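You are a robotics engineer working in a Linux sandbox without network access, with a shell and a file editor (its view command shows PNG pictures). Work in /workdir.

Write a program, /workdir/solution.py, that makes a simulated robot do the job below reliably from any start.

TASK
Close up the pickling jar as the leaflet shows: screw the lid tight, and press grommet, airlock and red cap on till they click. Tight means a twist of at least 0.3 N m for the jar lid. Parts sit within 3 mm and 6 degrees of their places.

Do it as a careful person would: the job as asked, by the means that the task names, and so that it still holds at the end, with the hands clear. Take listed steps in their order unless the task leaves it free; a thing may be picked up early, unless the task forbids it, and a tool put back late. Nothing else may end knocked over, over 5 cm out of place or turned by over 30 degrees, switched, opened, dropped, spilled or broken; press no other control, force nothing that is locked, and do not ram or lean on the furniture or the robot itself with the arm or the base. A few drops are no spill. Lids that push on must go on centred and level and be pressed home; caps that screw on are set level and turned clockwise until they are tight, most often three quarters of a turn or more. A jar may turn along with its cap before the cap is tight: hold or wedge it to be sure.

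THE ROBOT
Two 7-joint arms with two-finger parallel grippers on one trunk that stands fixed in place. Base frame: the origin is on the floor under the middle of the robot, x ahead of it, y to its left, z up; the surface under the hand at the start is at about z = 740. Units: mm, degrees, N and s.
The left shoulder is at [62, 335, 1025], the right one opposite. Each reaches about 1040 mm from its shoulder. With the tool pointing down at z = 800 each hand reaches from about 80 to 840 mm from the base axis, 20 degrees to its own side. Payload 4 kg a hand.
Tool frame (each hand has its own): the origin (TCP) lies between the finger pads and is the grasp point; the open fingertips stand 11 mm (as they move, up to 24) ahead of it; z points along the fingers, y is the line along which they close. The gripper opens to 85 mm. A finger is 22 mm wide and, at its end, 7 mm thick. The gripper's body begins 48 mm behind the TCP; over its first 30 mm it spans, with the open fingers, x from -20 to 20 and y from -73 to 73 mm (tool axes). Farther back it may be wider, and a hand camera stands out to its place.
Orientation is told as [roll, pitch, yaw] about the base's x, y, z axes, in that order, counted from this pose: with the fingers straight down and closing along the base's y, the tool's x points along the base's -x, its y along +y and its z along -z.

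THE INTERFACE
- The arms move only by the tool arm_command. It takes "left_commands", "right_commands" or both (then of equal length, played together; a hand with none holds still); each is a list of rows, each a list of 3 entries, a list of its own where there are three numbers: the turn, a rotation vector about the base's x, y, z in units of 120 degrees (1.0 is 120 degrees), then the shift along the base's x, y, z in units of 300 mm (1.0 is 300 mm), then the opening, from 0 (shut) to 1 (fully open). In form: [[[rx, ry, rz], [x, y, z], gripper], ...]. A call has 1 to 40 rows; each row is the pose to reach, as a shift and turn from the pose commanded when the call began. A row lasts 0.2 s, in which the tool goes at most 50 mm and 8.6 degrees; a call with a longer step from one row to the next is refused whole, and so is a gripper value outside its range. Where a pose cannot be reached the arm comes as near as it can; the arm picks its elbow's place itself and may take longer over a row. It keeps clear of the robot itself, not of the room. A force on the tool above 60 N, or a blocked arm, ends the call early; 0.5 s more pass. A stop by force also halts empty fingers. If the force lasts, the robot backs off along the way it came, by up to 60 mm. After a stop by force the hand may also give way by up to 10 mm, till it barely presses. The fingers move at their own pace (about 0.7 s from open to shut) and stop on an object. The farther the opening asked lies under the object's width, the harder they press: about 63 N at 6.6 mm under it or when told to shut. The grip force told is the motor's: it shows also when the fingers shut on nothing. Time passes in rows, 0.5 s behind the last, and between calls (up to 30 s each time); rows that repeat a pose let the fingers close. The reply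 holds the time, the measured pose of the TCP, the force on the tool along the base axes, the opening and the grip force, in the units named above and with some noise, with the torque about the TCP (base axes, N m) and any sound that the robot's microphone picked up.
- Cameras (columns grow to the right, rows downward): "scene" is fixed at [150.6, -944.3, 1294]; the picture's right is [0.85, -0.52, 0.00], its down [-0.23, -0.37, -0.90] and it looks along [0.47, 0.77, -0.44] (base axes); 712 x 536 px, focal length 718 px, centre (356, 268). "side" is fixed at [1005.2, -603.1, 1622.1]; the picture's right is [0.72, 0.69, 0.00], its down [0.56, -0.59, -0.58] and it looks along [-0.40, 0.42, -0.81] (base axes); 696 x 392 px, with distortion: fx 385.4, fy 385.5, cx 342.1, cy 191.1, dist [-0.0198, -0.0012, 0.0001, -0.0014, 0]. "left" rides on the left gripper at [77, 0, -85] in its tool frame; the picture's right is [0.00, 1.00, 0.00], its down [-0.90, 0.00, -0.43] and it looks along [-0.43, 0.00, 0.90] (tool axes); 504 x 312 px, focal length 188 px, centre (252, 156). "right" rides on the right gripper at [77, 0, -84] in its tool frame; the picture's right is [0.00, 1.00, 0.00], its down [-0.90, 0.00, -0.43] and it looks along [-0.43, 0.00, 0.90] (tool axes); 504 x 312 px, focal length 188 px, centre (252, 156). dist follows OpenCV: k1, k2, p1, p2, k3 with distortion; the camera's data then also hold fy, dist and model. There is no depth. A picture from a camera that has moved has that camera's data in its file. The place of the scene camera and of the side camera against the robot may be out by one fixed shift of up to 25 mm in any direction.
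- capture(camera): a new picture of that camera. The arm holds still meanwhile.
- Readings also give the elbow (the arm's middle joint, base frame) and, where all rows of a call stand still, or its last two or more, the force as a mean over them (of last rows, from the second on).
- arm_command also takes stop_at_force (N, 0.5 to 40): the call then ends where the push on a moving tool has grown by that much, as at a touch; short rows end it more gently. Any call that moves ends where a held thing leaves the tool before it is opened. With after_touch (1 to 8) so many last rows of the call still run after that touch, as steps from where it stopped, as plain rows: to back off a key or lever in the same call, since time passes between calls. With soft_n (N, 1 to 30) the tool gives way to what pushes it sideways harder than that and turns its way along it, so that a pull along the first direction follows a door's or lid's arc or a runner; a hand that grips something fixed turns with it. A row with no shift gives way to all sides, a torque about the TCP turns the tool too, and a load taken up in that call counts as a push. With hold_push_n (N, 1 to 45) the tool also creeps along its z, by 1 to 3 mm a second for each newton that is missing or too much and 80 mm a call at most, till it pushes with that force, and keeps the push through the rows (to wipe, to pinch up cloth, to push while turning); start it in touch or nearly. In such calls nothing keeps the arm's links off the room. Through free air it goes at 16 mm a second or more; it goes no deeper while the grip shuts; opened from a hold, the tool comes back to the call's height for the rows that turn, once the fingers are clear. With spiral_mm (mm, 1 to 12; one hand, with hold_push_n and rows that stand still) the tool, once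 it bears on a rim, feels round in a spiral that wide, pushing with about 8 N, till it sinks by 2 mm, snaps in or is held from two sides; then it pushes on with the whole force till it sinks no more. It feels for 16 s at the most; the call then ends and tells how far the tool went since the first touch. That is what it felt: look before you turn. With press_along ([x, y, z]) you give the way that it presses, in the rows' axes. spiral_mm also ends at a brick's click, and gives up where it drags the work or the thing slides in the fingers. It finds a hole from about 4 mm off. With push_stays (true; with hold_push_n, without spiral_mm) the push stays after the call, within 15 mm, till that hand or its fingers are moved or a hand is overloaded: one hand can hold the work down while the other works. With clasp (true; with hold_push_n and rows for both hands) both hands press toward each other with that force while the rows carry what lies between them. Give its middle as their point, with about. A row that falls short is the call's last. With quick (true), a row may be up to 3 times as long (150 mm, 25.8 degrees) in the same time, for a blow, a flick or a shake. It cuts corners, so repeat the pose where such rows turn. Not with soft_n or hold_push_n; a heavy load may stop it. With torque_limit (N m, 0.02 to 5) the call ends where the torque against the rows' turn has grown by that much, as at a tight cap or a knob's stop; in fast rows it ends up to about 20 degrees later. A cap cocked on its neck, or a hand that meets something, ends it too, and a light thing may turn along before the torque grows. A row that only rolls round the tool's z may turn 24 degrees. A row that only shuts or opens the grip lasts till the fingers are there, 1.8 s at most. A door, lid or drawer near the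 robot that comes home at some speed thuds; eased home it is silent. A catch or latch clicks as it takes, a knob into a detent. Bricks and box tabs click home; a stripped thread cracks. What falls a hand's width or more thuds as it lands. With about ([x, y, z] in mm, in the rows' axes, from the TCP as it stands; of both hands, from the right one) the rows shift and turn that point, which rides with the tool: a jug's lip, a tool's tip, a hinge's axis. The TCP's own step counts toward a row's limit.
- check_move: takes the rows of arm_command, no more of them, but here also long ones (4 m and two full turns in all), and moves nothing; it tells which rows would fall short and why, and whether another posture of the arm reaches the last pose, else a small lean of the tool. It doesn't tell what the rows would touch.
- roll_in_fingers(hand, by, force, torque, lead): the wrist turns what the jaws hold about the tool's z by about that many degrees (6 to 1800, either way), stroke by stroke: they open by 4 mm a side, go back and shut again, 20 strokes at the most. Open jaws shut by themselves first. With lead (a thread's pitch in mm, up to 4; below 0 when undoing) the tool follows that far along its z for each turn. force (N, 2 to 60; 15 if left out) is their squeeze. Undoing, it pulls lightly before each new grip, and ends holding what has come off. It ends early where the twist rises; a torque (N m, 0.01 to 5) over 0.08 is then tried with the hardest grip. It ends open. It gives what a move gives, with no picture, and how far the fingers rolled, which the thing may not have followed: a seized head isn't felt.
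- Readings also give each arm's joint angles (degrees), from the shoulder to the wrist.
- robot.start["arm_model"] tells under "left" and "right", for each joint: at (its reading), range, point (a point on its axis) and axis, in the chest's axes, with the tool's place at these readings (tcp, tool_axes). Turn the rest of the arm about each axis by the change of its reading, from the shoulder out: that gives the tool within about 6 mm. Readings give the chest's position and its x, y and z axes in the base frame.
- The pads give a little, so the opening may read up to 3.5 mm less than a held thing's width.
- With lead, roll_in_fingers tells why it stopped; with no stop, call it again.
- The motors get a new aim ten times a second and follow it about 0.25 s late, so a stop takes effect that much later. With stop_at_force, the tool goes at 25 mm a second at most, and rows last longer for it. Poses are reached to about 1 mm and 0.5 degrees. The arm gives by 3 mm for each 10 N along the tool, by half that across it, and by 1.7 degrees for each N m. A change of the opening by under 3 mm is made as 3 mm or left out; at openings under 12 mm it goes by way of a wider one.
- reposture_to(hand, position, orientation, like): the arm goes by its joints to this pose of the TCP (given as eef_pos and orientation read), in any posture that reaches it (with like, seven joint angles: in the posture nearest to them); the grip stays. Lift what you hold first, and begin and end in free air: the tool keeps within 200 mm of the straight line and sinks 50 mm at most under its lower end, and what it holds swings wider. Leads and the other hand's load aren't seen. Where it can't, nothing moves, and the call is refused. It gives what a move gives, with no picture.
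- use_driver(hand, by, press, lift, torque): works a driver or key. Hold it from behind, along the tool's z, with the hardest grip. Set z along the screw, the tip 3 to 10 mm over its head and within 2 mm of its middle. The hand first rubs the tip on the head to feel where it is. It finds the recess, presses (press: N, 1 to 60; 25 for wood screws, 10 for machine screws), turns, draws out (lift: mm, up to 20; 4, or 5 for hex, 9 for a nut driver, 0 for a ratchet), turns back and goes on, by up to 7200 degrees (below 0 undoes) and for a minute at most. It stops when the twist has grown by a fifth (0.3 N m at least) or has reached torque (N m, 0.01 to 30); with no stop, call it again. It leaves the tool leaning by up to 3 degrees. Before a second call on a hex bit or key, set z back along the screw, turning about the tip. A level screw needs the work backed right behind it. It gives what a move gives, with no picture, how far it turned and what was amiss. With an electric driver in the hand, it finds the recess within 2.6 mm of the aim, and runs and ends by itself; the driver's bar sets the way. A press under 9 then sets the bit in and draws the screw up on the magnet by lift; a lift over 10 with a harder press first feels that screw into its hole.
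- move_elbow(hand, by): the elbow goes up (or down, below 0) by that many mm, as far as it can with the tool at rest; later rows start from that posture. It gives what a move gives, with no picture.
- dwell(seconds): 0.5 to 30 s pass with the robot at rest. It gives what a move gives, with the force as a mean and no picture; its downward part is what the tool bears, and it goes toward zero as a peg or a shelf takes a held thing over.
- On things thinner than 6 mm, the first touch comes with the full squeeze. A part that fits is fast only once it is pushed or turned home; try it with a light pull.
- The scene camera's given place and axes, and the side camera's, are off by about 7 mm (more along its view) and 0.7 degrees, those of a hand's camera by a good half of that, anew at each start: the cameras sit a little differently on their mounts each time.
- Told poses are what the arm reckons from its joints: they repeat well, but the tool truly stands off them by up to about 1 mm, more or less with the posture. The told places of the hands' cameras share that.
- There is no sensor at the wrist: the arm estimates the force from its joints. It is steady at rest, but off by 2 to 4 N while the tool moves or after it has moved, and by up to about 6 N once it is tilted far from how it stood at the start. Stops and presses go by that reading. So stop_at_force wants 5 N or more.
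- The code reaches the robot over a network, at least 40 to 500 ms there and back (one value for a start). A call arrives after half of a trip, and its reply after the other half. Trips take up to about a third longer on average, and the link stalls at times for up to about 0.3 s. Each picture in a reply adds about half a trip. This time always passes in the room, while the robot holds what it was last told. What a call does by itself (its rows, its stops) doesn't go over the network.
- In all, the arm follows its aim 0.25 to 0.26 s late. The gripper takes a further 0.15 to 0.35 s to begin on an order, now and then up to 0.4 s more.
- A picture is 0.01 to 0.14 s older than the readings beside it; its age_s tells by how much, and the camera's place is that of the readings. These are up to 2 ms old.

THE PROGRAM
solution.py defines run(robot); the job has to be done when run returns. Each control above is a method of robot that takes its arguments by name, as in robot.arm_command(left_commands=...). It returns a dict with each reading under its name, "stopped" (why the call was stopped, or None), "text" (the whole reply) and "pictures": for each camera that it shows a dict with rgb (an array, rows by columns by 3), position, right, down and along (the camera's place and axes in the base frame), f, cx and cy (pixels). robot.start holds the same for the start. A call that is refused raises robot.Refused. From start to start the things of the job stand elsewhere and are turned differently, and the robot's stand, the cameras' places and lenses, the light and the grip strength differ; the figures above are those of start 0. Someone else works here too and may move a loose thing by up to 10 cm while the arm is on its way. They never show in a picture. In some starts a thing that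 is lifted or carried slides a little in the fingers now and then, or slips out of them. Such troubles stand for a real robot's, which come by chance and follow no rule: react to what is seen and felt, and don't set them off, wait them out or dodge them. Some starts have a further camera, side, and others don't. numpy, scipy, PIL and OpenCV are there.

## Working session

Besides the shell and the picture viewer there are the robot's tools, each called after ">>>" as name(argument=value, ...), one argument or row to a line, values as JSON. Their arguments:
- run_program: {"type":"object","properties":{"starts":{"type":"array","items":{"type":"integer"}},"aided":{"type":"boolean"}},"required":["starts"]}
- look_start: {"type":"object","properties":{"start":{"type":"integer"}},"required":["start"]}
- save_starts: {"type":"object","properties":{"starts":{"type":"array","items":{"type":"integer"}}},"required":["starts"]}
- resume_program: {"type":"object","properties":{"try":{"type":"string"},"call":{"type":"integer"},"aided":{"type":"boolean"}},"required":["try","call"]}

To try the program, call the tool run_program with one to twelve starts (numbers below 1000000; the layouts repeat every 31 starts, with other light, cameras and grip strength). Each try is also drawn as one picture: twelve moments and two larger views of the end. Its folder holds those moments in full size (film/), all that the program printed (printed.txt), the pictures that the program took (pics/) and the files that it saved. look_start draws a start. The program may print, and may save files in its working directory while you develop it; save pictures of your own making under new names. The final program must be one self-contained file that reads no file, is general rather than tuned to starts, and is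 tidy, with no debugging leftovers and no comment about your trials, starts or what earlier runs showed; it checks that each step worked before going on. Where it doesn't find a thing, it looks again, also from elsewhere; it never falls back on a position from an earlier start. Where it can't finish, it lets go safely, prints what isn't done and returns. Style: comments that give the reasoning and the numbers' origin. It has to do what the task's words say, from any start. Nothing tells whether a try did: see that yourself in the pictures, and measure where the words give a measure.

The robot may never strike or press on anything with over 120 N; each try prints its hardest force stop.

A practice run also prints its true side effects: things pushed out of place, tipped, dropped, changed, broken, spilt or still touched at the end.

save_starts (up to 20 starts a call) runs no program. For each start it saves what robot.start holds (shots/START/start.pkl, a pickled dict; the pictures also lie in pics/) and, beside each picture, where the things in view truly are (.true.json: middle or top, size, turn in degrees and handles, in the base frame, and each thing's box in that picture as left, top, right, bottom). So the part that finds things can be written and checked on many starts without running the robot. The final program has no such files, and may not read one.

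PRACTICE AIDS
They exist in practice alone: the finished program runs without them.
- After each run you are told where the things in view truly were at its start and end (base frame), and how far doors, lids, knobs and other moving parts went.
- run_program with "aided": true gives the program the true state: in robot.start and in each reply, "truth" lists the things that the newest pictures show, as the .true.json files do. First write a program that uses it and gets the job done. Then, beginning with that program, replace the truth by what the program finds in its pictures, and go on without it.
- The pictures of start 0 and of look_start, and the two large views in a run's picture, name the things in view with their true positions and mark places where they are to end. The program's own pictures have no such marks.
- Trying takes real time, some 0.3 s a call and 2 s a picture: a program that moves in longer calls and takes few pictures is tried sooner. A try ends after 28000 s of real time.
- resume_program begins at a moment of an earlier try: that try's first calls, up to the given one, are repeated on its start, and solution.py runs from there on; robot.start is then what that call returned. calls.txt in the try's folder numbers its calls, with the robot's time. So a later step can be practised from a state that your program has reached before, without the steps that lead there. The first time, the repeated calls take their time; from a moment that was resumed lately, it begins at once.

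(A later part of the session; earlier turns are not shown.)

View /workdir/v/a.png

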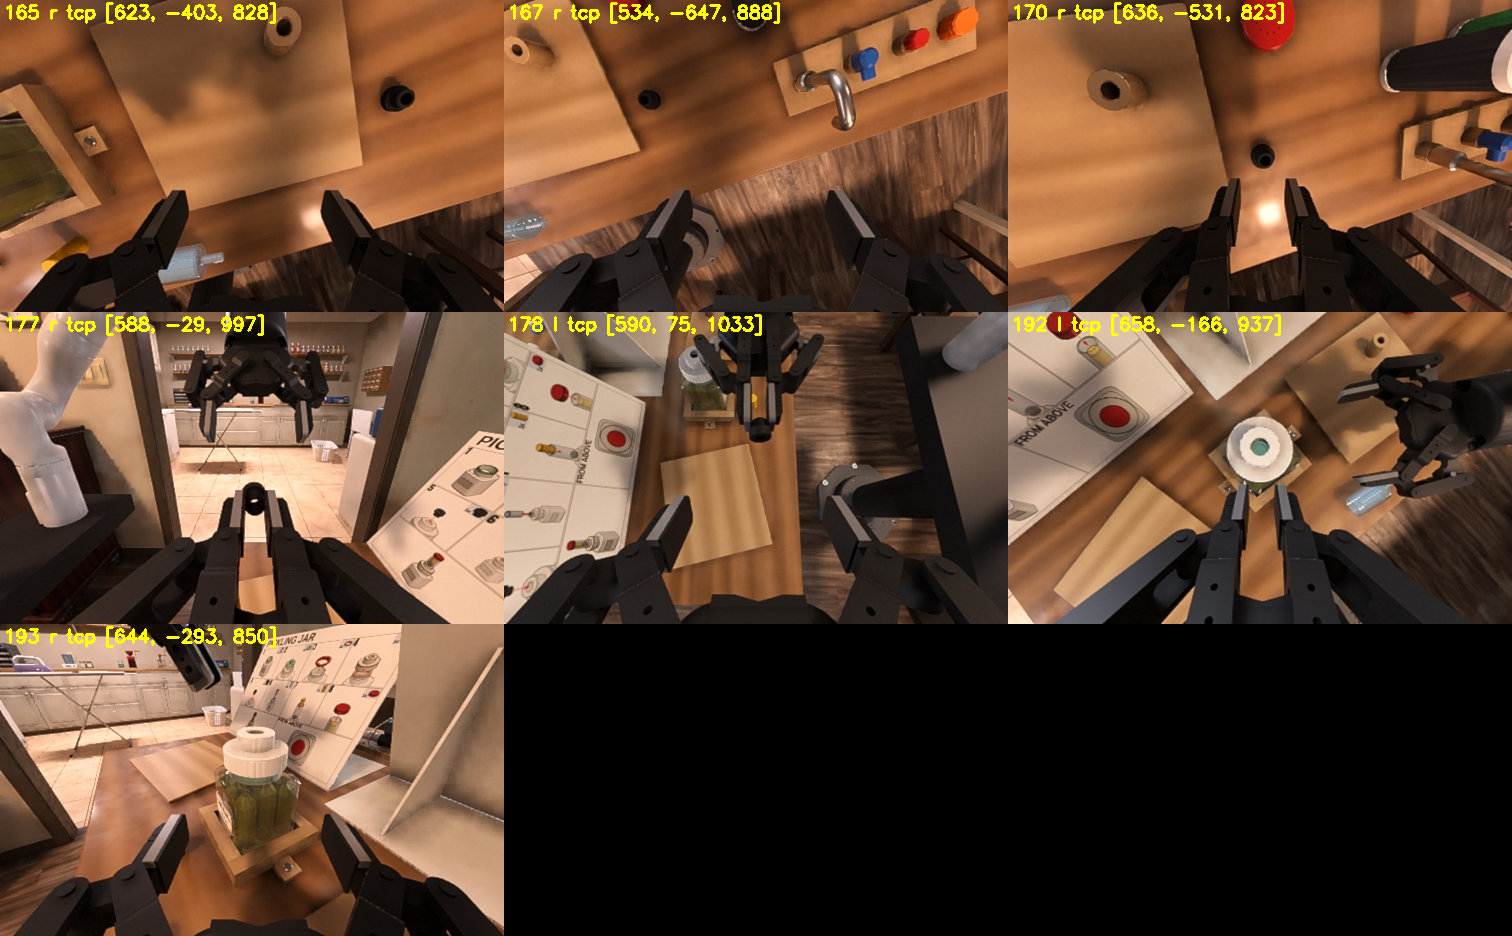

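```bash
cd /workdir && cat lg.py | head -40; cat mk.sh; ls runs/030_start156748; head -c 2500 runs/030_start156748/dbg.txt
```

```text
from t1 import *
exec(open('src/arms.py').read()+open('src/job.py').read())
np.set_printoptions(suppress=True,precision=2,linewidth=200)
def log(run): return pickle.load(open(glob.glob(f'runs/{run}*/log.pkl')[0],'rb'))
def V(e):
    v=mkview(e,e['mount']); v.hiding=[Body(*h) for h in e['hiding']]; return v
def B(b): return 'None' if b is None else f"{b.name} {b.centre.round(1)} ax {b.axis.round(2)} s{b.support:.2f}"
def crop(v,c,size=250,mm=110):
    uv,z=v.project(np.array(c,float)); s=max(int(mm*v.f/z),8)
    return cv2.resize(cv2.getRectSubPix(v.rgb[...,::-1].copy(),(s,s),tuple(map(float,uv))),(size,size),interpolation=cv2.INTER_CUBIC).clip(0,255).astype('u1')
def sel(l,s): return [e for e in l if any(c.startswith(s) for c in e['ctx'])]
#!/bin/bash
cd /workdir; cat src/eye.py src/find.py src/arms.py src/job.py > solution.py; for f in "$@"; do cat src/$f.py >> solution.py; done; python -m py_compile solution.py && wc -l solution.py
calls.txt
dbg.txt
film
film.png
log.pkl
pics
printed.txt
solution.py
8s #1   . l 0 [480.3,300.4,999.6] [0.1,0.2,-179.8] F [2.1,-1.8,0.5] Tz 0.01 w 85.2 0.1 q [-5,18,-12,94,4,68,-8] 
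16s #2   . r 0 [480.4,-299.9,1000.2] [0.0,0.0,-179.9] F [0.0,-0.9,-1.3] Tz -0.16 w 85.2 0.0 q [-6,19,-13,93,4,69,-8] 
19s #3   . l 12 [640.1,89.5,985.5] [-0.5,54.8,179.6] F [1.9,-1.5,2.7] Tz 0.31 w 85.2 0.0 q [76,39,60,112,44,-3,-82] 
23s #5   . r 12 [639.5,-349.6,985.0] [-0.1,55.2,179.8] F [3.1,0.1,-0.3] Tz -0.43 w 85.2 0.0 q [-2,20,2,125,10,-20,-8] 
23s #6 mounts [2.5,-2.7,-6.7,-0.2,-0.1,0.1] [0.9,1.6,-5.4,0.6,-0.1,0.5]
23s #6 -- survey
28s #7   . l 16 [389.7,435.4,980.2] [0.2,15.1,179.8] F [1.9,-2.5,1.7] Tz 0.1 w 85.2 0.0 q [-5,0,19,122,-9,44,29] 
31s #8   . r 12 [389.8,-435.6,980.1] [0.2,14.7,-180.0] F [1.6,1.1,-0.6] Tz -0.27 w 85.2 0.1 q [-83,5,-63,120,-1,44,22] 
35s #9   . r 0 [390.1,-435.8,980.0] [0.0,0.1,-180.0] F [1.0,-0.1,-2.1] Tz -0.1 w 85.2 0.1 q [-28,10,-11,109,2,61,15] 
35s #9 -- untwist right
38s #10   . r 13 [620.1,-239.6,984.6] [-0.1,10.0,-180.0] F [0.0,-1.2,-0.9] Tz -0.11 w 85.2 0.0 q [2,32,-14,77,10,63,-17] 
41s #12   . r 11 [619.5,-460.5,985.3] [-0.1,10.0,-180.0] F [0.1,1.2,-1.6] Tz -0.15 w 85.2 0.1 q [-23,33,-15,75,7,64,9] 
44s #14   . r 11 [390.5,-435.1,980.1] [0.2,14.9,-179.9] F [1.2,0.2,-0.6] Tz -0.31 w 85.2 0.0 q [-39,1,-16,121,-8,44,28] 
49s #15   . l 18 [619.6,-19.8,984.9] [0.1,9.8,-179.6] F [2.3,-0.5,1.5] Tz 0.01 w 85.2 0.1 q [35,46,2,49,4,77,-35] 
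52s #17   . l 11 [620.1,200.0,984.9] [-0.2,10.1,179.9] F [2.9,0.1,2.0] Tz 0.1 w 85.2 0.1 q [15,32,2,75,2,63,-15] 
56s #19   . l 14 [390.3,435.2,980.3] [0.0,15.0,179.8] F [1.0,-1.7,3.6] Tz 0.23 w 85.2 0.1 q [-14,0,9,122,-8,45,29] 
56s #19 found neck [699.6,-150.4,841.8] tilt 0.0 sup 0.00
56s #19 found weight [554.4,140.7,754.0] tilt 11.0 sup 0.68
56s #19 found gasket [579.5,-91.1,744.1] tilt 0.4 sup 0.64
56s #19 found lid [758.1,46.1,763.6] tilt 1.0 sup 0.68
56s #19 found grommet [551.1,-443.0,746.4] tilt 9.9 sup 0.64
56s #19 found airlock [638.4,-293.5,756.6] tilt 79.5 sup 0.53
56s #19 found cup [548.0,-252.3,755.3] tilt 1.8 sup 0.67
56s #19 found cap [715.6,-318.5,750.1] tilt 18.3 sup 0.70
56s #19 ===== weight
72s #20   . r 18 [600.1,5.0,837.5] [0.1,9.8,-136.3] F [1.2,-1.3,-0.7] Tz -0.03 w 85.2 0.1 q [18,51,-26,72,23,52,-2] 
75s #22   . r 12 [420.6,190.8,837.3] [-0.2,10.2,-135.9] F [0.1,-1.3,-0.5] Tz -0.1 w 85.2 0.1 q [45,50,-22,73,25,51,-28] 
75s #23 located right 2 weight [555.1,138.9,755.0] tilt 10.3 sup 0.68 
75s #24 grasp right cost 3.0 slant 10 lean 20 twist 5 open 2
```

```bash
cd /workdir && cat src/arms.py
```

```text
# ------------------------------------------------------------------ the arms

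SHOULDERS = {'left': np.array([62.0, 335.0, 1025.0]), 'right': np.array([62.0, -335.0, 1025.0])}
OTHER = {'left': 'right', 'right': 'left'}
WRIST_TO_TCP = 309.5    # both from the arm model; a straight arm spans 735 from shoulder to wrist,
REACH = 718.0           # and the last 17 mm are left out because the elbow gets too fast there
FOLDED = 290.0          # the elbow is at its end at 243
UPPER_ARM, FOREARM = 420.8, 314.3
DOWN_AXES = np.diag([-1.0, 1.0, -1.0])      # the tool's axes at the orientation [0, 0, 0]

Pose = namedtuple('Pose', 'place axes')


class Trouble(Exception):
    """A step did not go as planned; the text says what was seen or felt."""


class Missing(Trouble):
    """A thing does not show from any of the places that the table is surveyed from."""


def leaning(lean, azimuth):
    """Tool axes with the fingers tipped from straight down toward an azimuth and the camera on top."""
    return turn(azimuth * UP) @ turn([0, -lean, 0]) @ np.diag([1.0, -1.0, -1.0])


def moved(pose, shift):
    return Pose(pose.place + shift, pose.axes)


def backed(pose, distance):
    return moved(pose, -distance * pose.axes[:, 2])


def stretch(hand, pose):
    """The distance from shoulder to wrist."""
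    return norm(pose.place - WRIST_TO_TCP * pose.axes[:, 2] - SHOULDERS[hand])


def within_reach(hand, pose):
    """The pose, shifted level toward or away from the shoulder as far as the arm needs."""
    arm = pose.place - WRIST_TO_TCP * pose.axes[:, 2] - SHOULDERS[hand]
    flat = arm * [1, 1, 0]
    nearest, farthest = (np.sqrt(max(span ** 2 - arm[2] ** 2, 0)) for span in (FOLDED, REACH))
    return moved(pose, unit(flat) * (np.clip(norm(flat), nearest, farthest) - norm(flat)))


def home(hand):
    """Where an idle hand waits: off the table's front edge, on its own side."""
    return Pose(np.array([390, 1.3 * SHOULDERS[hand][1], 980]), leaning(15, 0))


def allowed(hand, pose):
    """Whether the arm spans to a pose and is 200 mm from the idle hand there: either's camera stands out by 100."""
    own, idle = (np.linspace(end.place, backed(end, WRIST_TO_TCP).place, 7) for end in (pose, home(OTHER[hand])))
    return FOLDED < stretch(hand, pose) < REACH and np.linalg.norm(own[:, None] - idle, axis=-1).min() > 200


def wrist_bend(hand, pose):
    """Joint 6 with the elbow up. Near zero the wrist is singular, and the arm can come out of it twisted."""
    arm = pose.place - WRIST_TO_TCP * pose.axes[:, 2] - SHOULDERS[hand]
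    at_wrist = np.arccos(np.clip((FOREARM ** 2 + arm @ arm - UPPER_ARM ** 2) / (2 * FOREARM * norm(arm)), -1, 1))
    sideways = unit(np.cross(UP, arm))
    forearm = turn(np.degrees(at_wrist) * sideways) @ arm
    return angle(forearm, pose.axes[:, 2]) * np.sign(np.cross(forearm, pose.axes[:, 2]) @ sideways)


def lean_and_twist(hand, pose):
    """The tool's lean (a rotation vector), and its twist from 'camera away from the shoulder'.

    Joint 7 ends at 175 degrees either side of that, so no move may twist through 180.
    """
    lean = unit(np.cross(-UP, pose.axes[:, 2])) * angle(-UP, pose.axes[:, 2])
    twist = heading(turn(-lean) @ pose.axes[:, 0]) - heading(pose.place - SHOULDERS[hand])
    return lean, (twist + 180) % 360 - 180


def line(hand, start, goal, step=40.0):
    """Rows from one pose to another, each under the interface's 50 mm and 8.6 degrees."""
    ends = []
    for pose in (start, goal):
        lean, twist = lean_and_twist(hand, pose)
        ends.append(np.r_[pose.place, lean, twist + heading(pose.place - SHOULDERS[hand])])
    way = ends[1] - ends[0]
    count = int(max(norm(way[:3]) / step, (norm(way[3:6]) + abs(way[6])) / 8)) + 1
    return [Pose(row[:3], turn(row[3:6]) @ leaning(0, row[6])) for row in np.linspace(*ends, count + 1)[1:]]


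class Arms:
    """The robot's calls in terms of poses. Rows start from the measured pose, so errors do not add up."""

    def __init__(self, robot):
        self.robot, self.reading = robot, robot.start
        self.asked = {hand: FULL_OPENING for hand in SHOULDERS}
        self.clicks = 0

    def call(self, control, **arguments):
        """Make a call and count the fits that are home: one snaps in, and pops if it comes out."""
        try:
            reply = getattr(self.robot, control)(**arguments)
        except self.robot.Refused as refusal:
            raise Trouble(f'the robot refused a call ({refusal})') from None
        heard = str(reply.get('heard'))
        self.clicks += heard.count('snap') - heard.count('pop')
        return reply

    def move(self, control, **arguments):
        """Make a call that moves; returns why it ended early, or None."""
        self.reading = self.call(control, **arguments)
        return self.reading['stopped'] or next((key for key in self.reading if 'out of reach' in key), None)

    def read(self, hand, what):
        return np.array(self.reading[f'{hand}_{what}'], float)

    def pose(self, hand):
        axes = Rotation.from_euler('xyz', self.read(hand, 'orientation'), degrees=True).as_matrix() @ DOWN_AXES
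        return Pose(self.read(hand, 'eef_pos'), axes)

    def width(self, hand):
        return float(np.clip(self.read(hand, 'grip_width'), 0, FULL_OPENING))

    def rows(self, hand, poses, start):
        """The poses as the interface wants them: from the start, in units of 120 degrees and 300 mm."""
        opening = min(self.asked[hand] / FULL_OPENING, 1.0)
        return {f'{hand}_commands': [[(turn_between(start.axes, pose.axes) / 120).tolist(),
                                      ((pose.place - start.place) / 300).tolist(), opening] for pose in poses]}

    def follow(self, hand, poses, **limits):
        """Play the poses; returns why that ended early, or None. A call turns less than half a turn."""
        start, poses = self.pose(hand), list(poses)
        while poses:
            count = next((i for i, pose in enumerate(poses)
                          if i == 40 or norm(turn_between(start.axes, pose.axes)) > 155), len(poses))
            ended = self.move('arm_command', **self.rows(hand, poses[:count], start), **limits)
            if ended and (limits or 'left the tool' not in ended):
                return ended
            if ended:
                # That stop also comes when a part only shifts between the pads. The grip is checked on arrival.
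                start = self.pose(hand)
                away = [norm(pose.place - start.place) / 5 + norm(turn_between(start.axes, pose.axes))
                        for pose in poses[:count]]
                poses = poses[np.argmin(away) + 1:]
                poses = poses and line(hand, start, poses[0]) + poses[1:]
            else:
                start, poses = poses[count - 1], poses[count:]
        return None

    def go(self, hand, poses):
        """A move through free air, with a last still row so that a picture may follow."""
        ended = self.follow(hand, poses + poses[-1:])
        if ended:
            raise Trouble(f'a move of the {hand} hand ended early ({ended})')

    def straight(self, hand, goal, step=20.0):
        self.go(hand, line(hand, self.pose(hand), goal, step))

    def feel(self, hand, goal, step):
        """Move till the tool touches something or arrives; returns the distance that is left.

        The force estimate drifts by up to 4 N in a move, so a stop at 6 N counts only if one at 9 N confirms it.
        """
        for force in (6, 9):
            ended = self.follow(hand, line(hand, self.pose(hand), goal, step), stop_at_force=force)
            if not ended:
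                return 0.0
            if 'as much as was asked' not in ended:
                break
        return norm(goal.place - self.pose(hand).place)

    def nudge(self, hand, shift=np.zeros(3), twist=np.zeros(3)):
        """Change the commanded pose a little, keeping whatever load the arm bears, and rest there."""
        here, count = self.pose(hand), int(max(norm(shift) / 20, norm(twist) / 8)) + 1
        return self.follow(hand, [Pose(here.place + share * shift, turn(share * twist) @ here.axes)
                                  for share in (*np.arange(1, count + 1) / count, 1, 1)])

    def grip(self, hand, opening):
        if abs(opening - self.asked[hand]) > 0.5:
            self.asked[hand] = opening
            self.follow(hand, [self.pose(hand)])

    def untwist(self, hand, place):
        """Go by the joints to a place, fingers down, in the posture with the elbow up and joint 7 mid-range."""
        self.move('reposture_to', hand=hand, position=list(map(float, place)), orientation=[0, 0, 180],
                  like=[0, 25, 0, 80, 0, 75, 0])

    def twisted(self, hand):
        """Whether joint 3 or 5 has wandered so far from zero that the wrist is about to turn over."""
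        return np.abs(self.read(hand, 'joint angles')[[2, 4]]).max() > 60

    def can_follow(self, hand, poses):
        poses = poses[::-(len(poses) // 40 + 1)][::-1]
        reply = self.call('check_move', **self.rows(hand, poses, self.pose(hand)))
        return not any('would fall short' in key for key in reply)


# ------------------------------------------------------------------ keeping clear

# What is fixed on the bench, as boxes (x, y and z ranges) from the foot of the jar, whose holder is screwed down.
FURNITURE = np.array([
    [(-58, 58), (-58, 58), (-50, 26)],          # the holder
    [(-41, 41), (-41, 41), (-50, 95)],          # the jar below its neck
    [(150, 400), (5, 440), (-50, 80)],          # the jar's leaflet, which leans away
    [(180, 400), (5, 440), (80, 268)],
    [(150, 400), (-900, -88), (-50, 268)],      # the leaflets to its right, from the nearer one's first strut on
    [(155, 400), (-88, 5), (200, 268)],         # that one's top, which overhangs
    [(-36, 16), (-800, -475), (-50, 92)],       # the water filter's cartridges
    [(-155, -90), (-800, -515), (-50, 118)],    # its spout and fittings
    [(-137, -73), (-800, -500), (-50, 9)]], float)


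@lru_cache(maxsize=None)
def hand_points(width):
    """Points 25 mm apart or less all over the hand, and the room each wants: more, the farther from the tips."""
    points = []
    for (first, second, third, fourth), other_side in hand_pieces(width):
        sizes = (norm(other_side[0] - first), norm(second - first), norm(fourth - first))
        for a, b, c in product(*(np.linspace(0, 1, int(size / 25) + 2) for size in sizes)):
            if {a, b, c} & {0, 1}:
                points.append((1 - c) * (first + b * (second - first)) + c * (fourth + b * (third - fourth))
                              + a * (other_side[0] - first))
    points = np.array(points)
    return points, np.clip(1.5 + 0.12 * (tip_ahead(width) - points[:, 2]), 1.5, 10)


def placed(points, poses):
    return np.array([pose.place + points @ pose.axes.T for pose in poses])
```

```bash
cd /workdir && cat src/dev.py | head -120; for f in runs/0[12-3]*/dbg.txt; do awk -v F=$f '/===== /{p=$NF} /hand_over|hand over|handover/{print F, p, $0}' $f; done | cut -c1-150 | tail -80
```

```text
# ======== DEV LOGGING
import pickle, os, time, traceback, zlib
np.set_printoptions(suppress=True, linewidth=200)
_NM={'weight':'glass weight','gasket':'jar gasket','lid':'jar lid','grommet':'grommet','airlock':'airlock','cup':'float cup','cap':'airlock cap','neck':'pickling jar'}
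_D=dict(views=[],truth={},t=0,n=0,ctx=[])
def _r(v,k=1): return '['+','.join(f'{x:.{k}f}' for x in np.ravel(v))+']'
def L(*a):
    with open('dbg.txt','a') as f: print(f"{_D['t']:.0f}s #{_D['n']}",*a,file=f)
def _b(b):
    if b is None: return 'None'
    t=_D['truth'].get(_NM[b.name]); s=f"{b.name} {_r(b.centre)} tilt {angle(b.axis,UP):.1f} sup {b.support:.2f}"
    if t: s+=f" ERR {_r(b.centre-np.array(t['centre'])-(b.name=='neck')*46*UP)} ttilt {t['tilt']}"
    return s
class _Robot:
    def __init__(s,robot): s.robot=robot; s.start=robot.start; s.Refused=robot.Refused
    def __getattr__(s,name):
        def call(**k):
            r=getattr(s.robot,name)(**k); _D['n']+=1; _D['t']=r.get('time_s',_D['t'])
            for t in r.get('truth') or []: _D['truth'][t['name']]=t
            if name in('capture','check_move') and r.get('heard'): L('HEARD in',name,r['heard'])
            if name=='capture': _D['pic']=r['pictures'][k['camera']]; _D['seen']=r.get('truth'); return r
            if name=='check_move':
                x=[str(v)[:150] for a,v in r.items() if 'would fall' in a]
                if x: L('  . check',x)
                return r
            h=k.get('hand') or ('left' if 'left_commands' in k else 'right'); rows=k.get(h+'_commands',[])
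            x={a[:40]:str(b)[:110] for a,b in r.items() if b is not None and (a in('stopped','heard') or 'reach' in a)}
            L('  .',h[0],len(rows),_r(r[h+'_eef_pos']),_r(r[h+'_orientation']),'F',_r(r[h+'_contact_force']),'Tz',r[h+'_torque'][2],'w',r[h+'_grip_width'],r[h+'_grip_force'],'q',_r(r[h+'_joint angles'],0),x or '')
            if r.get('heard'): L('HEARD',r['heard'],'F',_r(r[h+'_contact_force']))
            if name=='reposture_to' and _D['n']>2: L('-- untwist',h)
            return r
        return call
def _wrap(name,after=None,before=None):
    f=getattr(Job,name)
    def g(self,*a,**k):
        _D['ctx'].append(name+' '+' '.join(x if isinstance(x,str) else x.name for x in a if isinstance(x,(str,Body))))
        if before: before(self,*a)
        try: r=f(self,*a,**k)
        except Trouble as e:
            if not getattr(e,'told',0): L('TROUBLE in',name,e,''); e.told=1
            raise
        finally: _D['ctx'].pop()
        if after: after(self,r,*a)
        return r
    setattr(Job,name,g)
def _look(self,v,hand):
    _D['views'].append(dict(tag=' '.join(_D['ctx'][-2:-1])+f" {_D['t']:.0f}s",ctx=list(_D['ctx']),cam=hand,pic=_D['pic'],left=tuple(self.arms.pose('left')),right=tuple(self.arms.pose('right')),w={h:self.arms.width(h) for h in OTHER},truth=_D['seen'],mount=self.mounts[hand],hiding=[(b.name,b.centre.copy(),b.axis.copy(),b.squash) for b in v.hiding]))
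_wrap('look',_look); _wrap('take')
_wrap('get_ready',lambda s,r:L('mounts',*[_r(m) for m in s.mounts.values()]))
_wrap('search',lambda s,r,names:[L('found',_b(b)) for b in [s.stack['neck']]+[s.loose.get(n) for n in names]])
_wrap('locate',lambda s,r,name,hand:L('located',hand,len(r),_b(s.loose[name]),f'open {open_end(s.loose[name],r):.2f}' if name=='cup' else ''))
_wrap('choose',lambda s,g,*a:L('grasp',g.hand,f'cost {g.cost:.1f} slant {g.slant} lean {angle(g.pose.axes[:,2],-UP):.0f} twist {lean_and_twist(g.hand,g.pose)[1]:.0f} open {g.opening} w {g.grip.width}'))
_wrap('close_on',lambda s,r,b,g:L('take',r,'w',s.arms.width(g.hand),'f',s.arms.read(g.hand,'grip_force'),_r(s.held[g.hand].centre) if r else ''))
_wrap('refit',lambda s,r,h,v:L('refit',len(v),_b(s.in_hand(h).fit(v,(2.5,),loose=(.01,.01))),'tool',_r(s.held[h].centre),f'{angle(s.held[h].axis,-UP):.1f}'))
_wrap('line_up',lambda s,r,n,own,side:L('line_up',n,'rim',_r(s.rim),'true',_D['truth'].get(_NM[n],{}).get('centre'),'side',_r(side.place-s._p),'sup',*[f'{Body(n,s.stack[n].centre).fit(v,(2.5,),loose=(.01,.01)).support:.2f}' for v in(own,[side])]),lambda s,n,own,side:setattr(s,'_p',side.place))
_wrap('set_in',lambda s,r,n,h:L('set_in',n,f'gap {s.in_hand(h).centre[2]-s.rim[2]-PARTS[n].seat:.1f}','F',_r(s.arms.read(h,'contact_force'))))
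_wrap('press',lambda s,r,h:L('pressed',s.arms.clicks,'of',s.clicks))
_wrap('inspect',lambda s,r,n,*a:L('inspect',r[1],_b(_D['best']),'off',_r(_D['best'].centre-s.rim-PARTS[n].seat*UP)))
_wrap('put_down',None,lambda s,h:L('-- put_down',h))
_wrap('cup_offset',lambda s,r,h:L('cup_offset',_r(r),_D['truth'].get('float cup',{}).get('centre')))
_wrap('tighten',lambda s,r,h:L('tight',r))
for _n in('hand_over','turn_lid','press_on','survey','lift_off','retrieve'): _wrap(_n,None,lambda s,*a,n=_n:L('--',n))
_wrap('assemble',None,lambda s,n:L('=====',n))
_fit=Body.fit
def fit(self,*a,**k):
    r=_fit(self,*a,**k)
    if _D['ctx'] and _D['ctx'][-1].startswith('inspect') and (_D.get('bn')!=_D['n'] or r.support>_D['best'].support): _D['best']=r; _D['bn']=_D['n']
    return r
Body.fit=fit
_run=run
def run(robot):
    t0=time.process_time()
    try: _run(_Robot(robot))
    except Exception: L(traceback.format_exc()); print('CRASH',traceback.format_exc()[-300:])
    finally: L('cpu',round(time.process_time()-t0)); pickle.dump(_D['views'],open('log.pkl','wb'))
runs/014_start164/dbg.txt weight 64s #26 -- hand_over
runs/014_start164/dbg.txt weight 71s #28 TROUBLE in hand_over a move of the left hand ended early (stopped in row 31 (left hand): the arm was blocked;
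runs/014_start176/dbg.txt grommet 292s #150 -- hand_over
runs/014_start176/dbg.txt grommet 347s #172 -- hand_over
runs/014_start176/dbg.txt grommet 395s #194 -- hand_over
runs/014_start176/dbg.txt grommet 443s #216 -- hand_over
runs/014_start176/dbg.txt grommet 491s #238 -- hand_over
runs/014_start176/dbg.txt grommet 540s #260 -- hand_over
runs/014_start178/dbg.txt grommet 346s #198 -- hand_over
runs/014_start178/dbg.txt grommet 519s #321 -- hand_over
runs/014_start178/dbg.txt grommet 572s #342 -- hand_over
runs/015_start1024/dbg.txt  65s #26 -- hand_over
runs/015_start1024/dbg.txt  136s #55 -- hand_over
runs/015_start1024/dbg.txt gasket 277s #117 -- hand_over
runs/015_start1024/dbg.txt gasket 280s #118 TROUBLE in hand_over a move of the right hand ended early (stopped in row 10 (right hand): the held thing 
runs/015_start1024/dbg.txt gasket 322s #140 -- hand_over
runs/015_start1024/dbg.txt gasket 324s #141 TROUBLE in hand_over a move of the left hand ended early (stopped in row 5 (left hand): the held thing lef
runs/015_start1024/dbg.txt gasket 365s #163 -- hand_over
runs/015_start1026/dbg.txt  62s #26 -- hand_over
runs/015_start1026/dbg.txt  127s #54 -- hand_over
runs/015_start1028/dbg.txt  61s #26 -- hand_over
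runs/015_start1028/dbg.txt  130s #54 -- hand_over
runs/015_start176/dbg.txt grommet 304s #156 -- hand_over
runs/015_start178/dbg.txt grommet 243s #131 -- hand_over
runs/015_start178/dbg.txt grommet 244s #132 TROUBLE in hand_over a move of the right hand ended early (stopped in row 5 (right hand): the held thing l
runs/015_start178/dbg.txt grommet 281s #148 -- hand_over
runs/015_start181/dbg.txt gasket 159s #80 -- hand_over
runs/015_start181/dbg.txt gasket 212s #106 -- hand_over
runs/015_start181/dbg.txt gasket 268s #133 -- hand_over
runs/015_start181/dbg.txt gasket 320s #159 -- hand_over
runs/016_start1024/dbg.txt  67s #26 -- hand_over
runs/016_start1024/dbg.txt  137s #54 -- hand_over
runs/016_start1024/dbg.txt gasket 408s #177 -- hand_over
runs/016_start1024/dbg.txt cap 879s #409 -- hand_over
runs/018_start2031/dbg.txt cup 1009s #471 -- hand_over
runs/018_start2037/dbg.txt grommet 451s #223 -- hand_over
runs/018_start2039/dbg.txt gasket 169s #83 -- hand_over
runs/019_start757783/dbg.txt cup 635s #346 -- hand_over
runs/019_start859818/dbg.txt gasket 201s #86 -- hand_over
runs/021_start498904/dbg.txt grommet 341s #180 -- hand_over
runs/022_start780479/dbg.txt grommet 298s #147 -- hand_over
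runs/030_start469673/dbg.txt grommet 320s #142 -- hand_over
runs/030_start599809/dbg.txt grommet 308s #144 -- hand_over
```

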